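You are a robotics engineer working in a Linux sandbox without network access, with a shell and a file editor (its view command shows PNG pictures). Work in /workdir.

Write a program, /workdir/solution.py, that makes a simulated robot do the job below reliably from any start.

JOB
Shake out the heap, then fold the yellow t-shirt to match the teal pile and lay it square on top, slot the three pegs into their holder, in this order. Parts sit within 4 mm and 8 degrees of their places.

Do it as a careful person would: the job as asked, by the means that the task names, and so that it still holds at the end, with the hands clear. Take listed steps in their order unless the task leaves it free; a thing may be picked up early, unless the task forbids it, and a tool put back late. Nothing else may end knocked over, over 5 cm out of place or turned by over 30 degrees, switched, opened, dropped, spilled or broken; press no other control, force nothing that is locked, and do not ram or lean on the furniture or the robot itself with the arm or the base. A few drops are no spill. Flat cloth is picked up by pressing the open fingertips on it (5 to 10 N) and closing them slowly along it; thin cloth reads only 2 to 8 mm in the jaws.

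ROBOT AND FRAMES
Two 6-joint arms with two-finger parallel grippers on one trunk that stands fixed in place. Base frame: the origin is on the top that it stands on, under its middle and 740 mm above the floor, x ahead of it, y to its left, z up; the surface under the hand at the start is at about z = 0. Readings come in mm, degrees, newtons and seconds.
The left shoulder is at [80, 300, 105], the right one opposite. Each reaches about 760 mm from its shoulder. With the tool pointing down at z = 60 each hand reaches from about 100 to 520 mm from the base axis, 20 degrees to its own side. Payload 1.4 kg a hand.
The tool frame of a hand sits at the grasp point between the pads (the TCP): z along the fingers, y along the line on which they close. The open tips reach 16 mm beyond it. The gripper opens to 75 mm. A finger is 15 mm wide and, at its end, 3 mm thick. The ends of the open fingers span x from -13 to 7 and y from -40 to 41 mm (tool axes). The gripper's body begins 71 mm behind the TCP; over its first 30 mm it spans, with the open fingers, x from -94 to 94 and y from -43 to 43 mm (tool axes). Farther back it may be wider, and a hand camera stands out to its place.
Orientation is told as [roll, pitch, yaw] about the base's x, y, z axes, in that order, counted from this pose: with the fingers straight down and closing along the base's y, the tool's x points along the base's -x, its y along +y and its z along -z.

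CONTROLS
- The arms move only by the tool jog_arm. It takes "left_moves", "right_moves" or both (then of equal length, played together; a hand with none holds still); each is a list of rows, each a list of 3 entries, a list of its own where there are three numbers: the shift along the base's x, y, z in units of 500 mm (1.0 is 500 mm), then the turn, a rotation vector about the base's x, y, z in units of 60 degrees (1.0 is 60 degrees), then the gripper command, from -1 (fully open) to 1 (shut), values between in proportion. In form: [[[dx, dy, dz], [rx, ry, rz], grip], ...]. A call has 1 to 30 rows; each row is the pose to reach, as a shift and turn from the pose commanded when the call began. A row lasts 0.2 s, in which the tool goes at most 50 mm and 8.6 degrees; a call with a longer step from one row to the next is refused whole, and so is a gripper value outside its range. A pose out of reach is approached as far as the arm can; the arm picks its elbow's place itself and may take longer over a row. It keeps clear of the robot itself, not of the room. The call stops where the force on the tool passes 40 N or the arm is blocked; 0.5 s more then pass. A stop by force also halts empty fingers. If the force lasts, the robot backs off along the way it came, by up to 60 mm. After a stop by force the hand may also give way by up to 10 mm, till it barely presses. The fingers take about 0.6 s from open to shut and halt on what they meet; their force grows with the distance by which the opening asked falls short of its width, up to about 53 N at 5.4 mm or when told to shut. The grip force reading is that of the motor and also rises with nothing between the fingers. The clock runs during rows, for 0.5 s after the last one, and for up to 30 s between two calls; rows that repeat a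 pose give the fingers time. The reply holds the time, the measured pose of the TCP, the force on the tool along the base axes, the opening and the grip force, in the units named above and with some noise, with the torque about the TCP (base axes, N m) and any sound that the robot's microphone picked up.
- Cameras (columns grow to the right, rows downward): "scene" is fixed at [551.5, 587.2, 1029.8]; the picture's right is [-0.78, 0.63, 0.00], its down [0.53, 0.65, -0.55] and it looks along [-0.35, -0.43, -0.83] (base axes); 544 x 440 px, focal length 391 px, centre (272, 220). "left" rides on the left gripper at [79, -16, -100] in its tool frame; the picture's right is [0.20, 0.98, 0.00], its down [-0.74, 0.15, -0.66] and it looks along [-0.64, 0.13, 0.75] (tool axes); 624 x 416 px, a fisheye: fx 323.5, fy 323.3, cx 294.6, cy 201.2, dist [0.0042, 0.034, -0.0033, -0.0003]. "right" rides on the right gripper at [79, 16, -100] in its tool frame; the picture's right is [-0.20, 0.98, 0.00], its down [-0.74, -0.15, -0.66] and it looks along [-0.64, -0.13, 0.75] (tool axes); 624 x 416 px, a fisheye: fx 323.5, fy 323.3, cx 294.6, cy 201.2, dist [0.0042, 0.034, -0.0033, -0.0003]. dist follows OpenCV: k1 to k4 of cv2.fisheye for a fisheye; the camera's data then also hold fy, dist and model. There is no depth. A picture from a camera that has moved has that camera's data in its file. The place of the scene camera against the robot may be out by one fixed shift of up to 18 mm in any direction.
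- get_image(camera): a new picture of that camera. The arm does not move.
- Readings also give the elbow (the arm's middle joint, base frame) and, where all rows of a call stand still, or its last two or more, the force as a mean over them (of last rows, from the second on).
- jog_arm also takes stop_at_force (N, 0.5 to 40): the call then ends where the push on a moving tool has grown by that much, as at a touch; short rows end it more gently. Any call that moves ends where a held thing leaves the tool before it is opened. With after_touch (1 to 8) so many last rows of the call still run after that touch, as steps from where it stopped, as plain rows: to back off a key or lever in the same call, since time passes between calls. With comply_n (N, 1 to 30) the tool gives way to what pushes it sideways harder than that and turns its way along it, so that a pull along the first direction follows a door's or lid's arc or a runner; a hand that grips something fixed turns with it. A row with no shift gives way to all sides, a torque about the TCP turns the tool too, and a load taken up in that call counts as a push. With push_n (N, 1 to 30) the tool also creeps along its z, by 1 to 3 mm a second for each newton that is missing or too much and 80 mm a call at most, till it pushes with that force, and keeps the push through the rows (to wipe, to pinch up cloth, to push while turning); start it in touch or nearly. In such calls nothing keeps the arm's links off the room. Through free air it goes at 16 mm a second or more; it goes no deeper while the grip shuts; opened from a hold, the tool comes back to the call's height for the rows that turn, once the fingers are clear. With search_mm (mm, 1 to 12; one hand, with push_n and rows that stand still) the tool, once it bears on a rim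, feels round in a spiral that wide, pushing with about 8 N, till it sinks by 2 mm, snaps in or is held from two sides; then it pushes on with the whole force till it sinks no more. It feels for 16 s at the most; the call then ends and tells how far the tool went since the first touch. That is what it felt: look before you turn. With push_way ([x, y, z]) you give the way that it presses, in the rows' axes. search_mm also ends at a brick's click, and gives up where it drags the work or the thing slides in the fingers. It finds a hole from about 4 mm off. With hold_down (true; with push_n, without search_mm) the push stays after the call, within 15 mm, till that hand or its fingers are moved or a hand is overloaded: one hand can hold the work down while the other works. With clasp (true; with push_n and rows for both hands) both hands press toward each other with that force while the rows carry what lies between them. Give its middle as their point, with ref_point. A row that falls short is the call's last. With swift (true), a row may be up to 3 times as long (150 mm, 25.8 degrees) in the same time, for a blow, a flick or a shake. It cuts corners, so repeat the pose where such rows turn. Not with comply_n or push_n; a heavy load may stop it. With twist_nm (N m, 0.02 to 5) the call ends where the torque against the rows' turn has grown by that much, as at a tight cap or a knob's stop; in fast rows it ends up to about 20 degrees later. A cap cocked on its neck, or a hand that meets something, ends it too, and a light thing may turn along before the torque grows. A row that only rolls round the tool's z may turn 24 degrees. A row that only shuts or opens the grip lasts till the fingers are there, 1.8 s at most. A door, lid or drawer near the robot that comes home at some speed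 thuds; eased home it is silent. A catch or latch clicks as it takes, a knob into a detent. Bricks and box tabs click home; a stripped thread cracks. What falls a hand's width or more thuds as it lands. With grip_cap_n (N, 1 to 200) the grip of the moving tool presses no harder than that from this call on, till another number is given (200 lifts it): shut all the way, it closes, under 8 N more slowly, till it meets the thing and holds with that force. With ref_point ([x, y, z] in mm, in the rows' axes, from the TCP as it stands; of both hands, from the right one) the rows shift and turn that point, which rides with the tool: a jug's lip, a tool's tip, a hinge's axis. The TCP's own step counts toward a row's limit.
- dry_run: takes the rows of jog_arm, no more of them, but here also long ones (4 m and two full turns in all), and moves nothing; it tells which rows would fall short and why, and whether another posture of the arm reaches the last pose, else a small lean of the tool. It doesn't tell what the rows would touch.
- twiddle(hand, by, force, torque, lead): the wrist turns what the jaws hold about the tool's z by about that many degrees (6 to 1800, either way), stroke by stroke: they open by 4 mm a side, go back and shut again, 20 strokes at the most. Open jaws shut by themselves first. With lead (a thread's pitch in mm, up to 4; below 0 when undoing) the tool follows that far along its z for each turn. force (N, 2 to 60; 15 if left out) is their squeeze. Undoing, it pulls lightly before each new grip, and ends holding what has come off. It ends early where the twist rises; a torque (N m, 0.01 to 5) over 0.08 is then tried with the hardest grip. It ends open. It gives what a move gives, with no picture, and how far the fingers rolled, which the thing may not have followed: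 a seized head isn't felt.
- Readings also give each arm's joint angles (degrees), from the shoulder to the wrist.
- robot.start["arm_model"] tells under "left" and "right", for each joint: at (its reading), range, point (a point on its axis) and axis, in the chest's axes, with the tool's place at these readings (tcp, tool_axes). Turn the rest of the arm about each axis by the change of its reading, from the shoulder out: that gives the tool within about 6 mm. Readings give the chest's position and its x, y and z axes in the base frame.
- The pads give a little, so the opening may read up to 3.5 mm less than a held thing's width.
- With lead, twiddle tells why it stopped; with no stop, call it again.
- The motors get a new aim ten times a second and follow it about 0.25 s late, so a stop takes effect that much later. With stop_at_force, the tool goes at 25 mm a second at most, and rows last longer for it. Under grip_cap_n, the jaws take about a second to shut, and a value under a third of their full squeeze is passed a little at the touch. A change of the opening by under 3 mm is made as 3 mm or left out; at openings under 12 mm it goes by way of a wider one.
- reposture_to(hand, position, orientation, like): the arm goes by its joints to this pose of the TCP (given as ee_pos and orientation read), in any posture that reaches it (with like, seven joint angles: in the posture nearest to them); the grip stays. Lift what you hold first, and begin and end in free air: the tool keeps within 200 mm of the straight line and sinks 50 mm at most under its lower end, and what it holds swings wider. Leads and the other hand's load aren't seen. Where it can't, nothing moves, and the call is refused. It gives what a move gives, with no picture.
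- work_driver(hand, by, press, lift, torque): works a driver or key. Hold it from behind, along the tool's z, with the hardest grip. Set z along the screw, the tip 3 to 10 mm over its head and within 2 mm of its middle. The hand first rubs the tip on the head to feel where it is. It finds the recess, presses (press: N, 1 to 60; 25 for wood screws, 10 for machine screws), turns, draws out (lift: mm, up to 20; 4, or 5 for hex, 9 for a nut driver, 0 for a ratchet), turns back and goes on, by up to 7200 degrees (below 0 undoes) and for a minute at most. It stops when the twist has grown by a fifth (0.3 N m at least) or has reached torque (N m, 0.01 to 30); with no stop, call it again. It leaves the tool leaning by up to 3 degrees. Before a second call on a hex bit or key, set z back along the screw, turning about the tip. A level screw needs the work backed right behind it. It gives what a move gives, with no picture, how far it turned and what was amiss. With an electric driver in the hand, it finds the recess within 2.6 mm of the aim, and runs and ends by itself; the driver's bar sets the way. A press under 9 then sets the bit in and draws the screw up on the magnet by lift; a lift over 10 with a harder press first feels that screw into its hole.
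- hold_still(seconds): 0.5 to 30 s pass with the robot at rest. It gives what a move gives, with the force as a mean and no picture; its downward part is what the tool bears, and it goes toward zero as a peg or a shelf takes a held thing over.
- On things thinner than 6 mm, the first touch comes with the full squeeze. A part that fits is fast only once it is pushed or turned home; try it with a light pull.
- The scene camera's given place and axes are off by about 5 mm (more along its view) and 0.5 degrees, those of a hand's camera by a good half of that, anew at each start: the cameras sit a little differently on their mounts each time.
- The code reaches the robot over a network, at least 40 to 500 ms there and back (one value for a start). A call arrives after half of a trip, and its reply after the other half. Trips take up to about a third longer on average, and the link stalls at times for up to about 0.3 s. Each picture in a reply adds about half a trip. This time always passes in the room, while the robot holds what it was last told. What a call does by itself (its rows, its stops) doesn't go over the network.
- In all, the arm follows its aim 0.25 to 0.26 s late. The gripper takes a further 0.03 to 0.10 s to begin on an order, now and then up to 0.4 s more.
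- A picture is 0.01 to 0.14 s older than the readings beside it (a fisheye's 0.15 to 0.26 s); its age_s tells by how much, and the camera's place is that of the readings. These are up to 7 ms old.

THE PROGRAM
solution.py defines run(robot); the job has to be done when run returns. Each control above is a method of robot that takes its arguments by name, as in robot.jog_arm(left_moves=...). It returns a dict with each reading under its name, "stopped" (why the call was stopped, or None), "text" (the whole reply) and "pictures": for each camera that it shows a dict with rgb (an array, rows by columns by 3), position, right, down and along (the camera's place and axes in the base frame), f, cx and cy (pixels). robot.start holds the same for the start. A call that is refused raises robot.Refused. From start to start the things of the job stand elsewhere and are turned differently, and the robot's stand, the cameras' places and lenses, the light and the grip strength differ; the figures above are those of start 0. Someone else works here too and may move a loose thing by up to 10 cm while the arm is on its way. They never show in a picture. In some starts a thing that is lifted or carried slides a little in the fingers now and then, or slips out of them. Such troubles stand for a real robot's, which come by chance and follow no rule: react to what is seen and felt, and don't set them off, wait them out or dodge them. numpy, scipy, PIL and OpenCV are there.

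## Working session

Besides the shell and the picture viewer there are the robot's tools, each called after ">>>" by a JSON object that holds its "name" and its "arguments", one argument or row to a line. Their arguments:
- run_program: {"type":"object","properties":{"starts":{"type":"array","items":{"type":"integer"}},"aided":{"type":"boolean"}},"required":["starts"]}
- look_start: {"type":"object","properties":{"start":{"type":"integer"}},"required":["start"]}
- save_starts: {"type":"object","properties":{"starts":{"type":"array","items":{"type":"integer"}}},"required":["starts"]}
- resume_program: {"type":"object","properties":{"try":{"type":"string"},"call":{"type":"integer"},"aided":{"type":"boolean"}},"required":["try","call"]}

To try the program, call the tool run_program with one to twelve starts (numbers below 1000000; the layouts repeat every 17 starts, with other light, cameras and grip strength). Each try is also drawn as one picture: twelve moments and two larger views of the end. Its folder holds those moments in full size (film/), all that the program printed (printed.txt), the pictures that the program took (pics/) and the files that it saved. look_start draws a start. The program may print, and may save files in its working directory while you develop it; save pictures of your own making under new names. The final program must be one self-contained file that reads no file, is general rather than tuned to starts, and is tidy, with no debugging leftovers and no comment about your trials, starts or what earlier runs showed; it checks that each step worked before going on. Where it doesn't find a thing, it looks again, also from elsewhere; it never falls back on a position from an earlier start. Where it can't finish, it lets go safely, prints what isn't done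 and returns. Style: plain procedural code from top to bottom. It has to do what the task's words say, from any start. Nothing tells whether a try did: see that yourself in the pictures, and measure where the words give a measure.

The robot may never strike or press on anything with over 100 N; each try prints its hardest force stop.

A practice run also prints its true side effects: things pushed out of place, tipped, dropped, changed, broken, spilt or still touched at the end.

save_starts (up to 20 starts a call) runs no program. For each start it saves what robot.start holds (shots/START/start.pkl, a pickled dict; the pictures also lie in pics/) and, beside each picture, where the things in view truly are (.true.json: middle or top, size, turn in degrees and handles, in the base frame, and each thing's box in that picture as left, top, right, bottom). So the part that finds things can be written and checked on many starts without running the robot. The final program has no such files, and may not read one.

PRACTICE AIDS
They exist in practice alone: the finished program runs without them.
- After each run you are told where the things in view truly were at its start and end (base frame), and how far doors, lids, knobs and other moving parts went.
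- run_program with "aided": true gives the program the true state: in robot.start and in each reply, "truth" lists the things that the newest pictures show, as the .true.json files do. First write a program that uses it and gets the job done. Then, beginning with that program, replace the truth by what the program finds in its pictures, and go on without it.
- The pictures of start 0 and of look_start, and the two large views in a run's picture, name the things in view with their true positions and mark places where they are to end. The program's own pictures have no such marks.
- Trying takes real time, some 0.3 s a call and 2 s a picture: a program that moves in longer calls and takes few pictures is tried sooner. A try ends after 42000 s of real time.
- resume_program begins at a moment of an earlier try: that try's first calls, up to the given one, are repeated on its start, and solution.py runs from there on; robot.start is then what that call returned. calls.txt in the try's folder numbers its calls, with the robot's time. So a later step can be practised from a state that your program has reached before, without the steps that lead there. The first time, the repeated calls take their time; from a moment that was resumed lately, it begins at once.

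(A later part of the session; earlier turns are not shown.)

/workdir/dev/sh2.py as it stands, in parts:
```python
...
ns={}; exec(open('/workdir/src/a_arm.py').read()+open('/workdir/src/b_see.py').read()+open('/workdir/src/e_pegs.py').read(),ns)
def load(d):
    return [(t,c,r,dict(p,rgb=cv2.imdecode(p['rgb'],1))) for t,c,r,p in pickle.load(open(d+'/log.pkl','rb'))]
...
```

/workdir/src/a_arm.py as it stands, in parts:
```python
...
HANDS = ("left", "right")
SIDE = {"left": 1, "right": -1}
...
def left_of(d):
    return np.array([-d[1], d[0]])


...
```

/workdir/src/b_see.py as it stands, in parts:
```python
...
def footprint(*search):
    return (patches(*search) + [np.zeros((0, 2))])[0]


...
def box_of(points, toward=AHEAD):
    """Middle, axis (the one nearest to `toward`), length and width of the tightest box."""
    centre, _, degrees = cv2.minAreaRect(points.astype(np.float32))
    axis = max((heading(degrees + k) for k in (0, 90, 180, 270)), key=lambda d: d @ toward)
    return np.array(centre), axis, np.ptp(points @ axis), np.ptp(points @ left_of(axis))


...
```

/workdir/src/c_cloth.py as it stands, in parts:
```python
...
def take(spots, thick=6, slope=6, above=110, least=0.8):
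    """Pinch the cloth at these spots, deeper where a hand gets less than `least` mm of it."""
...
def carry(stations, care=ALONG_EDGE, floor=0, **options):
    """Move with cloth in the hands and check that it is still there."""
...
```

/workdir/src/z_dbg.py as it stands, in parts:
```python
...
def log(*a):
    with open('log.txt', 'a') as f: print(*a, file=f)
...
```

```bash
cd /workdir; cat > dev/widths.py <<'E'
import sys,re,glob
for d in sys.argv[1:]:
    try: L=open(d+'/log.txt').read().split('\n')
    except: continue
    V=L[0]
    g=lambda k:(re.search("'%s': (\([^)]*\)|[^,]*)"%k,V) or [0,'-'])[1]
    idx=[i for i,l in enumerate(L) if l.startswith('  stack {')]
    if not idx: print(d,'no stack'); continue
    i=idx[0]
    # pinches
    pin=[]
    for j,l in enumerate(L[:i]):
        if l.startswith('#') and 'stack.take.pinch' in l:
            for k in (1,2):
                m=re.match(r'\s+(left|right) \[([^\]]*)\].* w ([\d.]+)',L[j+k])
                if m and float(m[3])<14: pin.append((m[1][0],m[2].split()[2],m[3]))
    ws=[]
    for j in range(i,len(L)):
        if L[j].startswith('#') and 'stack.carry' in L[j]:
            ws.append('/'.join(re.search(r' w ([\d.]+)',L[j+k])[1] for k in (1,2) if re.search(r' w ([\d.]+)',L[j+k]) and L[j+k].startswith('    ')))
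    st=[l for l in L if 'STACK' in l]
    print(d.split('/')[-1],g('pleft'),g('pright'),g('pslope'),pin,ws,st[0][8:70] if st else '')
E
ls runs | tail -60 | tr '\n' ' '; echo; python dev/widths.py runs/028* runs/031* runs/032*
```

```text
025_start12 025_start13 025_start15 025_start16 025_start2 025_start3 025_start4 025_start6 025_start8 026_start0 026_start1 026_start12 026_start14 026_start2 026_start3 026_start4 026_start5 026_start6 026_start7 026_start8 026_start9 027_start6 028_start1 028_start12 028_start13 028_start14 028_start15 028_start16 028_start2 028_start21 028_start4 028_start7 028_start8 028_start9 029_start4 030_start1 031_start1 031_start13 031_start15 031_start16 031_start18 031_start21 031_start25 031_start30 031_start32 031_start33 031_start4 031_start8 032_start0 032_start1 032_start11 032_start12 032_start13 032_start14 032_start2 032_start3 032_start4 032_start5 032_start6 032_start9 
028_start1 (34, 30, 0) (34, 30, 0) (35, 25) [('l', '4.3', '4.1'), ('r', '6.', '3.8'), ('r', '6.5', '6.7')] ['3.8/4.3', '3.8/4.3', '3.8/4.3'] near/far -115.0 108.0 right/left -127.0 102.0 turn -4.0 218.0 
028_start12 (28, 26, 0) (28, 26, 0) (35, 25) [('l', '5.5', '3.1'), ('l', '6.7', '5.5'), ('r', '3.2', '2.3'), ('r', '3.', '3.1'), ('r', '3.', '5.9')] ['4.3/3.1', '4.3/3.1'] near/far -99.0 121.0 right/left -110.0 104.0 turn -4.0 218.0 2
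028_start13 (34, 30, 0) (34, 30, 0) (25, 15) [('l', '3.8', '4.8'), ('r', '1.2', '4.8')] ['4.4/4.2', '4.4/4.2', '4.4/4.2'] near/far -122.0 80.0 right/left -119.0 95.0 turn 0.0 202.0 214
028_start14 (34, 30, 0) (34, 30, 0) (35, 25) [('l', '9.6', '3.4'), ('l', '8.6', '2.9'), ('l', '8.2', '4.2'), ('r', '9.2', '4.4')] ['3.9/4.2', '3.9/4.2', '3.6/4.2'] near/far -138.0 90.0 right/left -151.0 59.0 turn 13.0 227.0 20
028_start15 (34, 30, 0) (34, 30, 0) (35, 25) [('l', '3.4', '4.5'), ('r', '4.2', '3.6'), ('r', '5.2', '5.0')] ['4.1/4.5', '4.1/4.5', '4.1/4.5'] near/far -102.0 100.0 right/left -141.0 127.0 turn 5.0 208.0 2
028_start16 (34, 30, 0) (34, 30, 0) (35, 25) [('l', '8.', '6.2'), ('r', '7.2', '5.4')] ['5.1/5.1', '5.1/4.9'] near/far -114.0 112.0 right/left -134.0 88.0 turn -4.0 217.0 2
028_start2 (34, 30, 0) (34, 30, 0) (35, 25) [('l', '7.4', '7.5'), ('r', '3.', '3.7'), ('r', '2.6', '5.7')] ['6.8/5.0', '6.8/5.0', '6.7/4.9'] near/far -115.0 79.0 right/left -115.0 105.0 turn 0.0 194.0 22
028_start21 (40, 30, 0) (40, 30, 0) (35, 25) [('l', '3.', '4.3'), ('r', '8.9', '4.3')] ['4.2/4.1', '4.1/4.1'] near/far -120.0 91.0 right/left -129.0 107.0 turn 1.0 210.0 23
028_start4 (34, 30, 0) (34, 30, 0) (15, 15) [('l', '4.8', '4.8'), ('r', '5.2', '3.8'), ('r', '4.3', '4.5')] ['4.3/3.8', '4.0/3.8'] near/far -122.0 89.0 right/left -116.0 89.0 turn -1.0 211.0 20
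028_start7 (34, 30, 0) (34, 30, 0) (35, 25) [('l', '8.4', '6.1'), ('r', '3.5', '3.1'), ('r', '3.9', '3.8'), ('r', '6.1', '4.0')] ['4.1/3.8', '4.1/3.8', '4.1/3.8', '4.1/3.8', '4.1/3.8', '4.1/3.8', '4.1/3.8', '4.1/3.8'] near/far -86.0 110.0 right/left -101.0 110.0 turn -2.0 195.0 2
028_start8 (26, 32, 12) (26, 32, 12) (35, 25) [('l', '3.3', '4.0'), ('l', '3.5', '4.3'), ('r', '7.3', '4.7')] ['4.0/4.3', '4.0/4.3', '4.0/4.3'] near/far -117.0 113.0 right/left -161.0 124.0 turn 17.0 241.0 
028_start9 (42, 35, 0) (42, 35, 0) (35, 35) [('l', '2.5', '7.6'), ('r', '1.5', '6.1')] ['6.5/4.7', '6.1/4.7'] near/far -117.0 114.0 right/left -123.0 119.0 turn 2.0 230.0 2
031_start1 (32, 24) (26, 30) (35, 12) [('l', '4.7', '3.8'), ('r', '4.5', '6.4')] ['3.2/6.4', '3.2/6.4', '3.2/6.4'] near/far -102.0 111.0 right/left -132.0 101.0 turn 3.0 212.0 2
031_start13 (40, 28) (40, 28) (15, 15) [('l', '2.', '5.8'), ('r', '-1.2', '4.8')] ['5.3/4.4', '5.3/4.4'] near/far -117.0 99.0 right/left -102.0 102.0 turn 0.0 216.0 20
031_start15 (60, 28) (60, 28) (15, 15) [('l', '1.6', '5.5'), ('r', '6.3', '8.8')] ['5.1/4.8', '5.1/4.8', '5.1/4.8', '5.1/4.8', '5.1/4.8', '5.1/4.8', '5.1/4.8'] near/far -113.0 109.0 right/left -102.0 94.0 turn 3.0 218.0 19
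031_start16 (60, 28) (60, 28) (15, 15) [('l', '8.1', '8.4'), ('r', '7.2', '4.9')] ['7.6/4.3', '7.3/4.3'] near/far -117.0 107.0 right/left -117.0 95.0 turn 3.0 221.0 21
031_start18 (60, 28) (60, 28) (15, 15) [('l', '5.1', '4.8'), ('r', '2.5', '6.1')] ['4.0/5.9', '4.0/5.9', '3.8/5.7'] near/far -126.0 107.0 right/left -97.0 90.0 turn 9.0 225.0 190
031_start21 (80, 28) (80, 28) (15, 15) [('l', '-0.4', '8.3'), ('r', '9.4', '5.3')] [] 
031_start25 (80, 28) (80, 28) (15, 15) [('l', '7.4', '8.1'), ('r', '6.4', '8.3')] ['4.4/3.0', '4.4/3.0'] near/far -107.0 75.0 right/left -123.0 108.0 turn -3.0 180.0 2
031_start30 (80, 28) (80, 28) (15, 15) [('l', '3.9', '8.6'), ('r', '4.9', '9.0')] ['4.7/4.7', '4.7/4.7'] near/far -116.0 110.0 right/left -103.0 89.0 turn 2.0 226.0 19
031_start32 (100, 28) (100, 28) (15, 15) [('l', '2.6', '7.6'), ('r', '1.7', '5.0')] ['4.3/4.2', '4.3/4.2', '4.3/4.2', '4.3/4.3', '4.3/4.2', '4.3/4.2', '4.3/4.2'] near/far -112.0 76.0 right/left -107.0 97.0 turn 6.0 187.0 195
031_start33 (100, 28) (100, 28) (15, 15) [('l', '4.1', '8.5'), ('r', '6.4', '4.4')] ['4.6/4.0', '4.6/3.8'] near/far -116.0 81.0 right/left -106.0 87.0 turn 1.0 197.0 193
031_start4 (32, 24) (26, 30) (35, 12) [('l', '2.2', '3.2'), ('r', '4.1', '6.6')] ['2.9/6.2', '2.9/6.2', '2.7/6.2'] near/far -113.0 103.0 right/left -112.0 109.0 turn -0.0 214.0 
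031_start8 (40, 28) (40, 28) (15, 15) [('l', '-2.000e-01', '7.6'), ('r', '6.5', '5.8')] ['4.0/4.7', '4.0/4.7'] near/far -110.0 113.0 right/left -120.0 102.0 turn 3.0 222.0 2
032_start0 (58, 28) (58, 28) (15, 15) [('l', '4.6', '8.4'), ('r', '7.3', '3.5')] ['4.8/3.5', '4.8/3.5', '4.8/3.5'] box [-4. -4.] turn -6.0 210.0 211.0 fill 0.86 edges [ 96.  97.
032_start1 (68, 28) (68, 28) (15, 15) [('l', '4.4', '8.7'), ('r', '3.4', '4.1')] ['5.2/3.8', '4.9/3.8', '4.9/3.8', '4.9/3.8', '5.2/3.8', '5.2/3.8', '4.9/3.8', '4.9/3.8', '5.2/3.8', '4.9/3.8', '4.9/3.8', '5.2/3.8', '4.9/3.8'] 
032_start11 (58, 28) (58, 28) (15, 15) [('l', '5.7', '8.4'), ('r', '1.2', '7.2')] ['4.2/3.0', '3.9/3.0', '3.9/3.0', '3.9/3.0', '3.9/3.0', '3.9/3.0', '3.9/3.0', '3.9/3.0', '3.9/3.0'] box [-22. -10.] turn -8.0 210.0 237.0 fill 0.84 edges [ 84. 10
032_start12 (58, 28) (58, 28) (15, 15) [('l', '5.7', '8.2'), ('r', '7.8', '6.2')] ['5.1/5.9', '5.1/5.9', '5.1/5.5'] box [1. 0.] turn -2.0 229.0 194.0 fill 0.89 edges [115.  97. 1
032_start13 (68, 28) (68, 28) (15, 15) [('l', '2.5', '8.8'), ('r', '2.1', '5.4')] ['5.3/5.3', '4.9/4.8', '4.9/4.2', '4.9/4.2', '4.9/4.1', '4.1'] box [12.  6.] turn 2.0 221.0 190.0 fill 0.86 edges [121.  91. 
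032_start14 (68, 28) (68, 28) (15, 15) [('l', '7.', '4.9'), ('r', '2.5', '8.6')] ['4.7/8.1', '4.7/7.8', '4.4/5.2'] box [ 1. -1.] turn -0.0 238.0 214.0 fill 0.87 edges [116. 103.
032_start2 (68, 28) (68, 28) (15, 15) [('l', '3.6', '8.3'), ('r', '3.7', '6.3')] ['7.7/6.0', '5.3/4.9', '5.3/4.7', '4.7'] box [10.  9.] turn 3.0 230.0 205.0 fill 0.89 edges [121. 106. 
032_start3 (58, 28) (58, 28) (15, 15) [('l', '5.5', '6.0'), ('r', '5.5', '8.0')] ['4.6/4.0', '4.4/3.8', '4.2/3.8'] box [  2. -11.] turn -1.0 232.0 206.0 fill 0.87 edges [117.  8
032_start4 (58, 28) (58, 28) (15, 15) [('l', '5.2', '3.4'), ('r', '3.2', '8.3')] ['3.2/4.0', '3.0/3.8', '3.0/3.8', '3.0/3.8', '3.0/3.8', '3.0/3.8'] box [ -5. -10.] turn 1.0 221.0 216.0 fill 0.8 edges [ 88.  93.
032_start5 (68, 28) (68, 28) (15, 15) [('l', '4.7', '5.8'), ('r', '3.9', '6.1')] ['5.4/5.8', '5.0/5.8', '5.0/5.8'] box [5. 1.] turn -0.0 226.0 202.0 fill 0.85 edges [114.  98. 1
runs/032_start6 no stack
032_start9 (68, 28) (68, 28) (15, 15) [('l', '4.7', '6.1'), ('r', '5.1', '8.6')] ['4.7/4.0', '4.7/4.0', '4.7/4.0'] box [ 2. -7.] turn 1.0 242.0 221.0 fill 0.85 edges [120.  94. /workdir/dev/widths.py:6: SyntaxWarning: invalid escape sequence '\('
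  g=lambda k:(re.search("'%s': (\([^)]*\)|[^,]*)"%k,V) or [0,'-'])[1]
```

```bash
cd /workdir; cat dev/wall.py; python dev/wall.py runs/032_start12 runs/032_start2 runs/032_start5 2>&1 | cut -c1-900
```

```text
import sys,re
for d in sys.argv[1:]:
    seen={}; last=None
    for l in open(d+'/log.txt'):
        m=re.match(r'#(\d+) (\S+) t ([\d.]+) wall (\d+)',l)
        if m:
            k=m[2].split('.')[0]
            if k!=last and k in('shake_out','calibrate','fold_sides','fold_in_half','stack','see_stack','slot_pegs','undo'): seen[len(seen)]=(k[:6],round(float(m[3])),int(m[4])//60)
            last=k; end=(round(float(m[3])),int(m[4])//60)
    print(d[5:].ljust(12),' '.join('%s %d/%d'%v for v in seen.values()),'END',end)
032_start12  shake_ 8/0 calibr 91/29 fold_s 141/32 fold_i 208/64 stack 232/72 see_st 269/89 slot_p 275/89 END (398, 98)
032_start2   shake_ 10/0 calibr 115/38 fold_s 171/41 fold_i 246/73 stack 274/81 see_st 317/99 slot_p 324/100 END (486, 109)
032_start5   shake_ 7/0 calibr 103/36 fold_s 152/38 fold_i 218/71 stack 242/78 see_st 279/94 slot_p 285/95 END (423, 107)
```

```bash
cd /workdir; for s in 0 2 3 4 5 9 11 12 13 14; do echo "== $s"; grep -E "STACK|packet|outline|SETBACK|MISS|pile hand" runs/032_start$s/log.txt | cut -c1-220; done; cat dev/stk.py
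```

```text
== 0
  outline [112.  98. 100.  95.] [ 1.  1. 14.  4.]
  packet [196.  22.] 9.5 227.0 198.0 fill 0.9
  pile hand [ 277. -358.] 2.4 218.0 179.0 [107.  88. 103.  88.] [2. 2. 6. 1.]
  STACK box [-4. -4.] turn -6.0 210.0 211.0 fill 0.86 edges [ 96.  97. 105. 103.] [13.  9.  6.  3.] own [6. 2. 5. 7.] teal [107.  18.   0.  84.]
== 2
  outline [115.  95.  95.  97.] [ 0.  4. 20.  2.]
  packet [212.  -9.] -0.0 230.0 198.0 fill 0.88
  pile hand [ 276. -519.] -0.0 218.0 180.0 [109.  88. 101.  88.] [0. 2. 8. 2.]
  STACK box [10.  9.] turn 3.0 230.0 205.0 fill 0.89 edges [121. 106.  99.  88.] [4. 2. 8. 8.] own [5. 7. 5. 4.] teal [0. 0. 0. 0.]
== 3
  outline [103.  93. 103.  91.] [1. 1. 2. 3.]
  packet [208. -11.] -4.8 210.0 188.0 fill 0.93
  pile hand [ 270. -504.] 1.2 217.0 177.0 [106.  87. 102.  87.] [2. 1. 7. 1.]
  STACK box [  2. -11.] turn -1.0 232.0 206.0 fill 0.87 edges [117.  88. 105. 102.] [ 3.  5.  8. 11.] own [ 2.  3. 10. 13.] teal [0. 0. 0. 0.]
SETBACK the peg does not go into its slot
== 4
MISS ['left']
MISS ['right']
  outline [109.  92. 102.  92.] [1. 2. 8. 2.]
  packet [236. -22.] -0.8 219.0 188.0 fill 0.94
  pile hand [ 257. -481.] 3.4 220.0 180.0 [109.  88. 104.  89.] [1. 2. 6. 1.]
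  STACK box [ -5. -10.] turn 1.0 221.0 216.0 fill 0.8 edges [ 88.  93. 109. 113.] [19.  3.  6.  7.] own [17.  4.  7.  5.] teal [110.  85.   0.  56.]
SETBACK the peg does not go into its slot
== 5
  outline [110.  88.  97.  90.] [ 1.  3. 14.  1.]
  packet [216.  -5.] -2.3 221.0 182.0 fill 0.91
  pile hand [ 279. -481.] 0.0 216.0 176.0 [108.  88. 100.  86.] [0. 0. 8. 2.]
  STACK box [5. 1.] turn -0.0 226.0 202.0 fill 0.85 edges [114.  98. 102.  86.] [ 4.  4.  6. 14.] own [ 4.  4.  6. 14.] teal [0. 0. 0. 0.]
== 9
  outline [118. 105. 116. 107.] [2. 6. 4. 3.]
  packet [193.   1.] 2.3 240.0 221.0 fill 0.86
  pile hand [ 273. -447.] -2.7 217.0 177.0 [107.  87. 102.  88.] [2. 1. 7. 1.]
  STACK box [ 2. -7.] turn 1.0 242.0 221.0 fill 0.85 edges [120.  94. 113. 112.] [3. 9. 5. 7.] own [1. 9. 7. 6.] teal [0. 0. 0. 0.]
== 11
  outline [109.  98. 101.  98.] [ 2.  2. 10.  2.]
  packet [199. -20.] -0.0 222.0 200.0 fill 0.9
  pile hand [ 260. -460.] 10.3 219.0 180.0 [109.  88. 103.  89.] [1. 2. 7. 1.]
  STACK box [-22. -10.] turn -8.0 210.0 237.0 fill 0.84 edges [ 84. 105. 116. 117.] [13. 15.  5. 11.] own [ 2.  4. 13. 11.] teal [109.  75.   0.  90.]
== 12
  outline [113.  91. 102.  90.] [ 2.  1. 12.  2.]
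  packet [207.  27.] 11.3 229.0 185.0 fill 0.91
  pile hand [ 279. -321.] 3.6 215.0 176.0 [106.  86. 101.  87.] [1. 2. 7. 1.]
  STACK box [1. 0.] turn -2.0 229.0 194.0 fill 0.89 edges [115.  97. 103.  86.] [ 1.  3. 12.  8.] own [ 1.  1. 11.  9.] teal [0. 0. 0. 0.]
== 13
  outline [108.  84. 102.  85.] [1. 2. 7. 1.]
  packet [221.  -6.] 3.5 218.0 172.0 fill 0.93
  pile hand [ 272. -498.] -0.0 218.0 178.0 [109.  89. 102.  89.] [0. 0. 7. 0.]
  STACK box [12.  6.] turn 2.0 221.0 190.0 fill 0.86 edges [121.  91.  85.  85.] [ 4.  8. 12.  6.] own [ 1. 13. 11.  3.] teal [96.  0.  0. 88.]
== 14
  outline [109. 100. 105.  98.] [4. 1. 8. 3.]
  packet [205.  13.] 5.4 226.0 202.0 fill 0.91
  pile hand [ 265. -364.] 3.6 215.0 177.0 [106.  87. 101.  87.] [2. 2. 6. 1.]
  STACK box [ 1. -1.] turn -0.0 238.0 214.0 fill 0.87 edges [116. 103. 108. 100.] [5. 3. 9. 8.] own [4. 2. 9. 8.] teal [0. 0. 0. 0.]
# stk.py out runs... : packet on table, after stacking with the pile outline as seen and the true one
import sys; sys.path.insert(0,'/workdir/dev')
from sh2 import *
rows=[]
for d in sys.argv[2:]:
    L=load(d); row=[]
    H=[e for e in L if re.search('fold_in_half.see_folded',e[0])]; S=[e for e in L if re.search('see_stack.see_folded',e[0])]; Pp=[e for e in L if re.search('see_pile.see_folded',e[0])]
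    for E,z,col in ((H,14,0),(S,58,1)):
        if not E: row.append(np.zeros((300,300,3),np.uint8)); continue
        t,c,r,p=E[-1]; y=[k for k in r['truth'] if 'yellow' in k['name']][0]; st=1.0
        if col:
            pile=[k for e in L for k in (e[2].get('truth') or []) if 'teal' in k['name'] and k['centre'][2]>30][-1]
            b=ns['box_of'](ns['footprint'](Pp[-1][3],ns['teal'],np.array(pile['centre'][:2]),200,2,(38,))); ctr,u=b[:2]; v=ns['left_of'](u)
        else: ctr=np.array(y['centre'][:2],float)
        im=tv(p,ctr,(149.5,149.5),st,z)
        px=lambda P:np.int32(np.round((150-(np.array(P)[...,:2]-ctr))/st))[...,::-1].copy()
        if col: cv2.polylines(im,[px([ctr+u*a*114.5+v*b*94.5 for a,b in((1,1),(1,-1),(-1,-1),(-1,1))])],True,(255,0,0),1)
        row.append(label(im,'%s #%d top %s'%(d.split('start')[-1],r['n'],y['top_z'])))
    rows.append(row)
rows=[sum(rows[i:i+3],[]) for i in range(0,len(rows),3)]
cv2.imwrite(sys.argv[1],tile(rows),[1,90])
```

```bash
cd /workdir; python dev/stk.py /tmp/m32.jpg runs/032_start{12,2,5,3,14,13,0,4,11} 2>&1 | tail -2; python -c "
import cv2; cv2.imwrite('/tmp/m32.png',cv2.imread('/tmp/m32.jpg'))"; cat dev/ed.py; cat dev/gaps.py
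```

```text
import re
A,B,C,D,P=['/workdir/src/%s.py'%n for n in ('a_arm','b_see','c_cloth','d_shirt','e_pegs')]
def sub(f,a,b,cnt=1):
    s=open(f).read(); assert s.count(a)>=1,(f,a); open(f,'w').write(s.replace(a,b) if cnt==0 else s.replace(a,b,cnt))
def redef(f,name,new):
    s=open(f).read(); m=re.search(r'^def %s\(.*?(?=^\n\n\S|\Z)'%name,s,re.S|re.M); assert m,name
    open(f,'w').write(s[:m.start()]+new.lstrip('\n')+s[m.end()+(2 if not new else 0):])
import sys; sys.path.insert(0,'/workdir/dev')
from sh2 import *
import glob
globals().update({k:v for k,v in ns.items() if not k.startswith('__')})
def P(l):
    m=re.match(r'\s+(\w+) \[([^\]]*)\] err \[[^\]]*\] \[([^\]]*)\]',l)
    return np.array(m[2].split(),float),Rot.from_euler('xyz',eval('['+m[3]+']'),degrees=True).as_matrix()@TOOL_DOWN
for d in sys.argv[1:]:
    L=open(d+'/log.txt').read().split('\n'); n=0
    for i,l in enumerate(L):
        if re.match(r'#\d+ stack.carry',l) and L[i+2].startswith('    right') and L[i+1].startswith('    left'):
            a,b=P(L[i+1]),P(L[i+2])
            if a[0][1]>-100 or a[0][2]<100: continue
            A,B=balls('left',joints('left',*a))[0],balls('right',joints('right',*b))[0]
            G=np.linalg.norm(A[:,None]-B,axis=-1)-RADII[:,None]-RADII; k=np.unravel_index(G.argmin(),G.shape)
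            n+=1
            if n<3: print(d[5:],a[0].round(),b[0].round(),'gap %.0f'%G.min(),tuple(map(int,k)),A[k[0]].round(),B[k[1]].round(),joints('right',*b).round(),'MEET' if 'meet' in l else '')
```

View /tmp/m32.png

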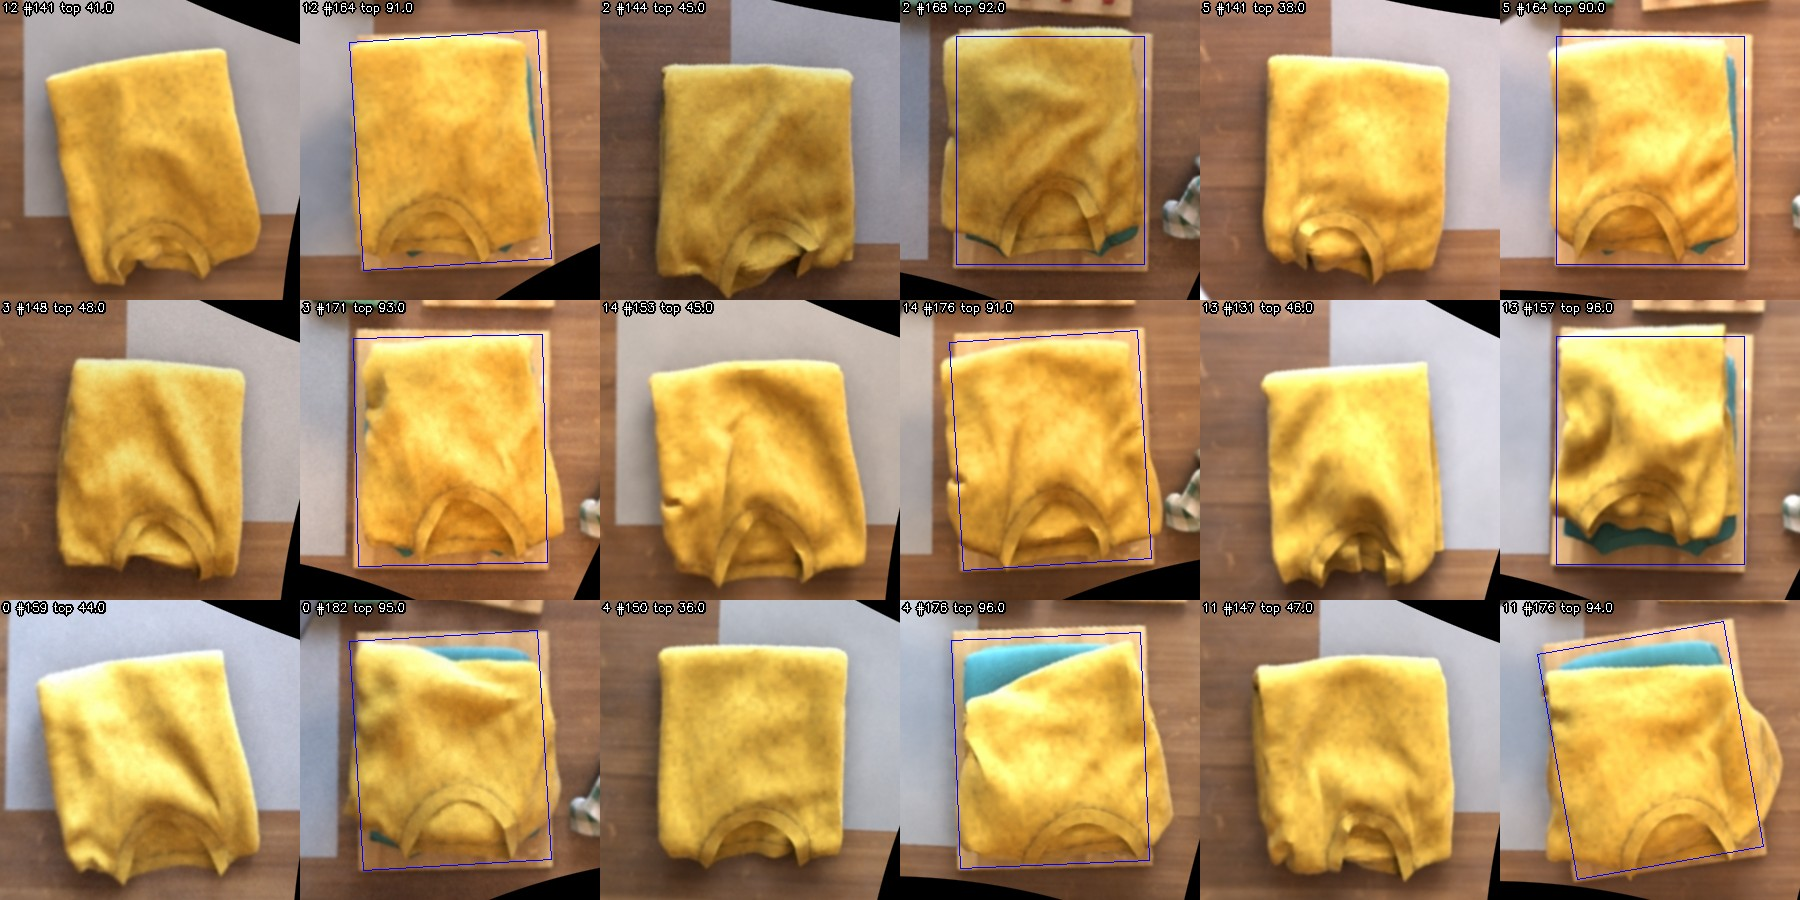

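```bash
cd /workdir; cat dev/sh2.py; cat > dev/recess.py <<'E'
import sys; sys.path.insert(0,'/workdir/dev')
from sh2 import *
globals().update({k:v for k,v in ns.items() if not k.startswith('__') and k not in('load','tile','label')})
for d in sys.argv[1:]:
    L=load(d); T=open(d+'/log.txt').read()
    S=[e for e in L if 'sharpened' in e[0] and e[0].startswith('fold_sides') and e[1]=='right']
    H=[e for e in L if re.search('fold_in_half.(see_folded|sharpened)',e[0]) and e[1]=='right']
    m=re.search(r"  stack \{'left': \(array\(\[(.*?)\]\), array\(.*?\), ([\d.]+)\), 'right': \(array\(\[(.*?)\]\), array\(.*?\), ([\d.]+)\)",T)
    if not(S and H and m): continue
    P={'left':np.array(eval(m[1])),'right':np.array(eval(m[3]))}; c=(P['left']+P['right'])/2
    strip=footprint(S[-1][3],yellow,c,260,2,(8,)); pk=footprint(H[-1][3],yellow,c-[30,0],200,2,(14,))
    ax=box_of(pk)[1]; out=[]
    ws=re.findall(r'stack.carry.*\n    left .* w ([\d.]+)\n    right .* w ([\d.]+)',T)
    for i,h in enumerate(HANDS):
        o=SIDE[h]*left_of(ax)
        e=[np.percentile(q[abs((q-P[h])@ax)<12]@o,99) for q in (strip,pk)]
        out.append('%s recess %3.0f depth %3.0f/%3.0f w %s->%s'%(h[0],e[1]-e[0],e[1]-P[h]@o,e[0]-P[h]@o,m[2+2*i],ws[0][i] if ws else '-'))
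    print(d[5:].ljust(12),*out,sep='   ')
E
python dev/recess.py runs/031* runs/032* 2>&1 | tail -30
```

```text
# sh2.py out pattern-of-tags runs...   top views (scene + survey) per run, one row per run
import sys,pickle,cv2,numpy as np,re,os
ns={}; exec(open('/workdir/src/a_arm.py').read()+open('/workdir/src/b_see.py').read()+open('/workdir/src/e_pegs.py').read(),ns)
def load(d):
    return [(t,c,r,dict(p,rgb=cv2.imdecode(p['rgb'],1))) for t,c,r,p in pickle.load(open(d+'/log.pkl','rb'))]
def tv(p,c=(350,20),half=(250,280),step=2.2,z=5):
    v=ns['top_view'](p,ns['grid'](np.array(c,float),half,step),z)[::-1,::-1]
    return np.ascontiguousarray(np.clip(v,0,255).astype(np.uint8)[:,:,::-1])
def label(im,s): cv2.putText(im,s,(2,11),0,.38,(0,0,0),3); cv2.putText(im,s,(2,11),0,.38,(255,255,255),1); return im
def tile(rows):
    w=max(sum(i.shape[1] for i in r) for r in rows if r)
    out=[]
    for r in rows:
        if not r: continue
        h=max(i.shape[0] for i in r); x=np.hstack([np.pad(i,((0,h-i.shape[0]),(0,0),(0,0))) for i in r]); out.append(np.pad(x,((0,0),(0,w-x.shape[1]),(0,0))))
    return np.vstack(out)
if __name__=='__main__':
    out,pat=sys.argv[1:3]; step=float(os.environ.get('STEP',2.2)); a,b=map(int,os.environ.get('SL','0,99').split(',')); per=int(os.environ.get('PER',1))
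    c=eval(os.environ.get('C','350,20')); half=eval(os.environ.get('H','250,280')); z=float(os.environ.get('Z',5))
    rows=[]
    for d in sys.argv[3:]:
        rows.append([label(tv(p,c,half,step,z),'%s #%d %s'%(d.split('start')[-1],r['n'],t[:14])) for t,cm,r,p in [e for e in load(d) if re.search(pat,e[0]+'_'+e[1])][a:b]])
    rows=[sum(rows[i:i+per],[]) for i in range(0,len(rows),per)]
    cv2.imwrite(out,tile(rows),[1,88])
031_start1     l recess  -4 depth  22/ 26 w 3.8->3.2   r recess  10 depth  25/ 15 w 6.4->6.4
031_start13    l recess   5 depth  33/ 28 w 5.8->5.3   r recess   6 depth  26/ 20 w 4.8->4.4
031_start15    l recess  -2 depth  24/ 26 w 5.5->5.1   r recess  16 depth  36/ 19 w 8.8->4.8
031_start16    l recess   0 depth  27/ 27 w 8.4->7.6   r recess  44 depth  29/-15 w 4.9->4.3
031_start18    l recess -11 depth  25/ 36 w 4.8->4.0   r recess   8 depth  32/ 24 w 6.1->5.9
031_start21    l recess  -6 depth  27/ 33 w 8.3->-   r recess  14 depth  33/ 19 w 5.3->-
031_start25    l recess  -2 depth  32/ 34 w 8.1->4.4   r recess  18 depth  29/ 11 w 8.3->3.0
031_start30    l recess   0 depth  29/ 29 w 8.2->4.7   r recess   4 depth  23/ 19 w 9.0->4.7
031_start32    l recess  -4 depth  24/ 28 w 7.6->4.3   r recess   4 depth  30/ 26 w 5.0->4.2
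031_start33    l recess  -4 depth  28/ 32 w 8.5->4.6   r recess  10 depth  32/ 22 w 4.4->4.0
031_start4     l recess   0 depth  22/ 22 w 3.2->2.9   r recess   6 depth  26/ 20 w 6.6->6.2
031_start8     l recess  -2 depth  28/ 30 w 7.6->4.0   r recess   8 depth  24/ 17 w 5.8->4.7
032_start0     l recess   1 depth  34/ 33 w 8.4->4.8   r recess  77 depth  29/-48 w 3.5->3.5
032_start1     l recess  -0 depth  27/ 27 w 8.7->5.2   r recess  10 depth  32/ 22 w 4.1->3.8
032_start11    l recess   3 depth  29/ 25 w 8.4->4.2   r recess  21 depth  30/  9 w 7.2->3.0
032_start12    l recess -11 depth  19/ 30 w 8.2->5.1   r recess  56 depth  39/-17 w 6.2->5.9
032_start13    l recess  -2 depth  30/ 31 w 8.8->5.3   r recess   7 depth  19/ 11 w 5.4->5.3
032_start14    l recess  -6 depth  16/ 22 w 4.9->4.7   r recess  44 depth  41/ -3 w 8.6->8.1
032_start2     l recess  -2 depth  24/ 25 w 8.3->7.7   r recess  13 depth  29/ 16 w 6.3->6.0
032_start3     l recess -11 depth  28/ 38 w 6.0->4.6   r recess  20 depth  25/  5 w 8.0->4.0
032_start4     l recess   8 depth  30/ 22 w 3.4->3.2   r recess  32 depth  24/ -8 w 8.3->4.0
032_start5     l recess  -4 depth  19/ 23 w 5.8->5.4   r recess  11 depth  41/ 31 w 6.1->5.8
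Traceback (most recent call last):
  File "/workdir/dev/recess.py", line 5, in <module>
    L=load(d); T=open(d+'/log.txt').read()
  File "/workdir/dev/sh2.py", line 5, in load
    return [(t,c,r,dict(p,rgb=cv2.imdecode(p['rgb'],1))) for t,c,r,p in pickle.load(open(d+'/log.pkl','rb'))]
                                                                                    ~~~~^^^^^^^^^^^^^^^^^^^
FileNotFoundError: [Errno 2] No such file or directory: 'runs/032_start6/log.pkl'
```

```bash
cd /workdir; for d in runs/031* runs/032*; do echo "${d:5} w=$(head -1 $d/log.txt | grep -oP "'width': \d+" | cut -d' ' -f2) $(grep -E "^  (edges|cuff)" $d/log.txt | sed 's/  edges //; s/  cuff/c/; s/\.0//g' | tr -d ',' | tr '\n' ' ' ) $(grep -E '^  packet' $d/log.txt | sed 's/.*\] //')"; done 2>/dev/null | cut -c1-260
```

```text
031_start1 w=164 c 319 231 left [78 79 82 80 79 76 76] c 277 204 right [90 89 88 81 80 86 82] left [64 69 76 78 75 74 72]  -0.0 214.0 180.0 fill 0.9
031_start13 w=168 c 322 224 left [72 76 78 81 82 84 84] c 292 217 right [97 98 95 91 89 93 94] left [72 75 79 82 83 84 83]  5.0 204.0 190.0 fill 0.92
031_start15 w=168 c 316 242 left [91 89 86 84 81 80 78] c 301 211 right [87 86 87 82 81 82 89] left [81 82 83 82 81 80 77]  -1.2 204.0 180.0 fill 0.94
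031_start16 w=168 c 318 235 left [86 88 87 84 82 81 80] c 301 196 right [94 91 90 88 87 90 94] left [77 81 84 86 85 86 86]  -1.1 228.0 200.0 fill 0.85
031_start18 w=168 c 322 206 left [79 81 82 81 76 74 71] c 310 201 right [91 88 88 81 76 73 70] left [71 74 77 79 78 79 78]  -5.2 233.0 168.0 fill 0.94
031_start21 w=168 c 323 206 left [80 83 87 87 84 89 87] c 296 210 right [86 86 85 81 80 80 68] left [80 82 87 87 84 86 85]  -3.8 202.0 186.0 fill 0.91
031_start25 w=168 c 323 217 left [91 91 90 86 85 83 84] c 314 230 right [86 82 81 77 72 73 75] left [74 76 81 86 90 92 94]  1.6 211.0 175.0 fill 0.92
031_start30 w=168 c 327 233 left [78 81 81 82 80 79 78] c 315 212 right [98 95 97 86 82 87 90] left [62 67 72 74 75 77 76]  2.6 225.0 186.0 fill 0.9
031_start32 w=168 c 330 216 left [89 90 88 84 82 81 79] c 291 189 right [89 91 96 88 86 91 93] left [83 84 84 82 81 79 77]  -0.0 212.0 184.0 fill 0.9
031_start33 w=168 c 309 227 left [88 93 93 82 80 78 76] c 319 233 right [90 93 87 81 80 86 82] left [75 78 79 79 77 76 73]  -1.0 208.0 177.0 fill 0.96
031_start4 w=164 c 329 210 left [81 81 83 83 81 80 80] c 316 196 right [97 97 93 87 80 79 80] left [75 77 81 83 85 86 87]  -1.2 218.0 187.0 fill 0.89
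031_start8 w=168 c 367 223 left [96 95 93 90 86 82 79] c 311 211 right [85 85 88 80 74 81 80] left [83 87 88 88 88 87 87]  -0.0 214.0 188.0 fill 0.9
032_start0 w=168 c 350 195 left [88 91 90 91 94 92 91] c 341 227 right [88 90 86 79 76 79 78] left [81 84 87 92 98 100 97]  9.5 227.0 198.0 fill 0.9
032_start1 w=168 c 313 226 left [68 69 70 70 75 76 74] c 301 211 right [92 92 93 86 85 91 94] left [62 64 67 68 73 75 74]  -2.2 216.0 183.0 fill 0.9
032_start11 w=168 c 346 224 left [79 92 94 83 81 78 79] c 319 239 right [85 88 93 90 90 99 94] left [77 82 86 85 83 81 80]  -0.0 222.0 200.0 fill 0.9
032_start12 w=168 c 314 217 left [89 87 88 86 83 79 77] c 303 202 right [92 93 91 86 80 87 88] left [80 81 84 86 87 86 85]  11.3 229.0 185.0 fill 0.91
032_start13 w=168 c 317 203 left [81 81 82 83 81 81 82] c 298 216 right [90 89 85 80 76 81 81] left [76 78 80 82 80 80 81]  3.5 218.0 172.0 fill 0.93
032_start14 w=168 c 350 205 left [95 96 96 96 95 95 94] c 353 203 right [89 89 87 88 89 88 94] left [86 89 93 95 95 96 93]  5.4 226.0 202.0 fill 0.91
032_start2 w=168 c 380 173 left [91 94 94 92 89 87 85] c 319 250 right [92 89 83 85 83 83 82] left [86 90 92 93 91 88 86]  -0.0 230.0 198.0 fill 0.88
032_start3 w=168 c 343 184 left [82 85 89 82 90 89 85] c 330 244 right [91 92 88 83 79 79 74] left [74 78 81 79 87 91 86]  -4.8 210.0 188.0 fill 0.93
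032_start4 w=168 c 303 205 left [75 78 89 89 93 85 80] c 318 252 right [94 94 89 84 81 84 85] left [78 82 85 87 87 88 79]  -0.8 219.0 188.0 fill 0.94
032_start5 w=168 c 350 202 left [78 79 85 86 84 82 78] c 333 189 right [89 88 92 87 85 86 91] left [69 76 80 81 81 81 76]  -2.3 221.0 182.0 fill 0.91
032_start6 w=168  
032_start9 w=168 c 314 162 left [87 93 93 88 97 95 106] c 349 210 right [89 99 100 82 79 91 84] left [80 85 88 88 97 97 104]  2.3 240.0 221.0 fill 0.86
```

```bash
cd /workdir; grep -nE "undo|^  hem|^  line|SETBACK|STOP|neckline|^span" runs/026_start1/log.txt | cut -c1-150 | awk 'NR<60' | tail -45; STEP=2.6 H=270,330 C=340,0 python dev/sh2.py /tmp/u.jpg 'scene$' runs/026_start1; python - <<'E'
import cv2,numpy as np
im=cv2.imread('/tmp/u.jpg'); w=255; n=im.shape[1]//w; print(im.shape,n)
T=[im[:,i*w:(i+1)*w] for i in range(n)]
while len(T)%7: T.append(T[0]*0)
cv2.imwrite('/tmp/u.png',np.vstack([np.hstack(T[i:i+7]) for i in range(0,len(T),7)]))
E
```

```text
1:{'trace': 0, 'pics': 0, 'pics2': 0, 'pegs': 1, 'tries': 8, 'hemx': 152, 'lenient': 1, 'undo': 1, 'udepth': 22, 'views': ((30, 110, 190, -70), (30, -
31:  hem [386. 210.] -152.0 -148.2 fit 0.58 width 287.0 length 152.0
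60:span 317.98515254285877 tension -1.049981381885735 excess 0.6099183965025361
64:span 386.712163198737 tension 1.4994832373057838 excess 1.2464130685634132
68:span 436.34524682706075 tension 0.1975087493036627 excess 1.4298712544015473
72:span 479.5310747610393 tension 2.0686102120946632 excess 4.836957287412275
76:span 491.552580410172 tension 2.9982343530257247 excess 8.060667082326262
96:  hem [311.  21.] 0.0 -1.9 fit 1.05 width 322.0 length 280.0
97:  line [311.  22.] -2.1 width 323.0 length 280.0 filled 0.4
104:  neckline 3.17 full False
137:  hem [171.   0.] -4.0 -3.3 fit 1.05 width 324.0 length 447.0
138:  line [171.   1.] -3.9 width 321.0 length 442.0 filled 1.0
145:  neckline 0.34 full True
241:  hem [166.   5.] -4.0 -2.8 fit 1.05 width 320.0 length 444.0
242:  line [166.   5.] -3.0 width 316.0 length 435.0 filled 1.0
472:#167 undo.park.fly t 306.8 wall 4697  
479:#169 undo.take.pinch t 311.0 wall 4710  
484:#171 undo.take.pinch t 312.9 wall 4733  
486:#172 undo.take.pinch t 315.8 wall 4859  
489:#173 undo.draw_out.park t 317.3 wall 4928  
491:#174 undo.draw_out.go t 323.6 wall 5087  
493:#175 undo.draw_out t 325.5 wall 5125  
495:#176 undo.draw_out.go t 330.7 wall 5222  
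497:#177 undo.draw_out.let_go t 333.0 wall 5286  
505:  hem [415. -22.] 156.0 156.6 fit 0.92 width 351.0 length 205.0
526:span 392.90752971801857 tension -0.602032514361815 excess 1.2856071192889544
530:span 436.4847950318647 tension 1.256449472011353 excess 4.496974462365898
534:span 471.02101684645265 tension 3.102604918618959 excess 12.22886355507191
538:span 486.38780049490066 tension 5.763008628373624 excess 18.03496330762158
557:  hem [446. 169.] -68.0 -69.7 fit 0.89 width 295.0 length 443.0
578:span 353.53565278279626 tension 1.1601308007919033 excess 4.300421458150396
582:span 396.21014071486655 tension 6.355860399083791 excess 17.96317749211525
586:span 417.22984571248503 tension 10.547941333007893 excess 32.45332499330601
599:STOPPED the shirt does not come to lie flat
(209, 4335, 3) 17
```

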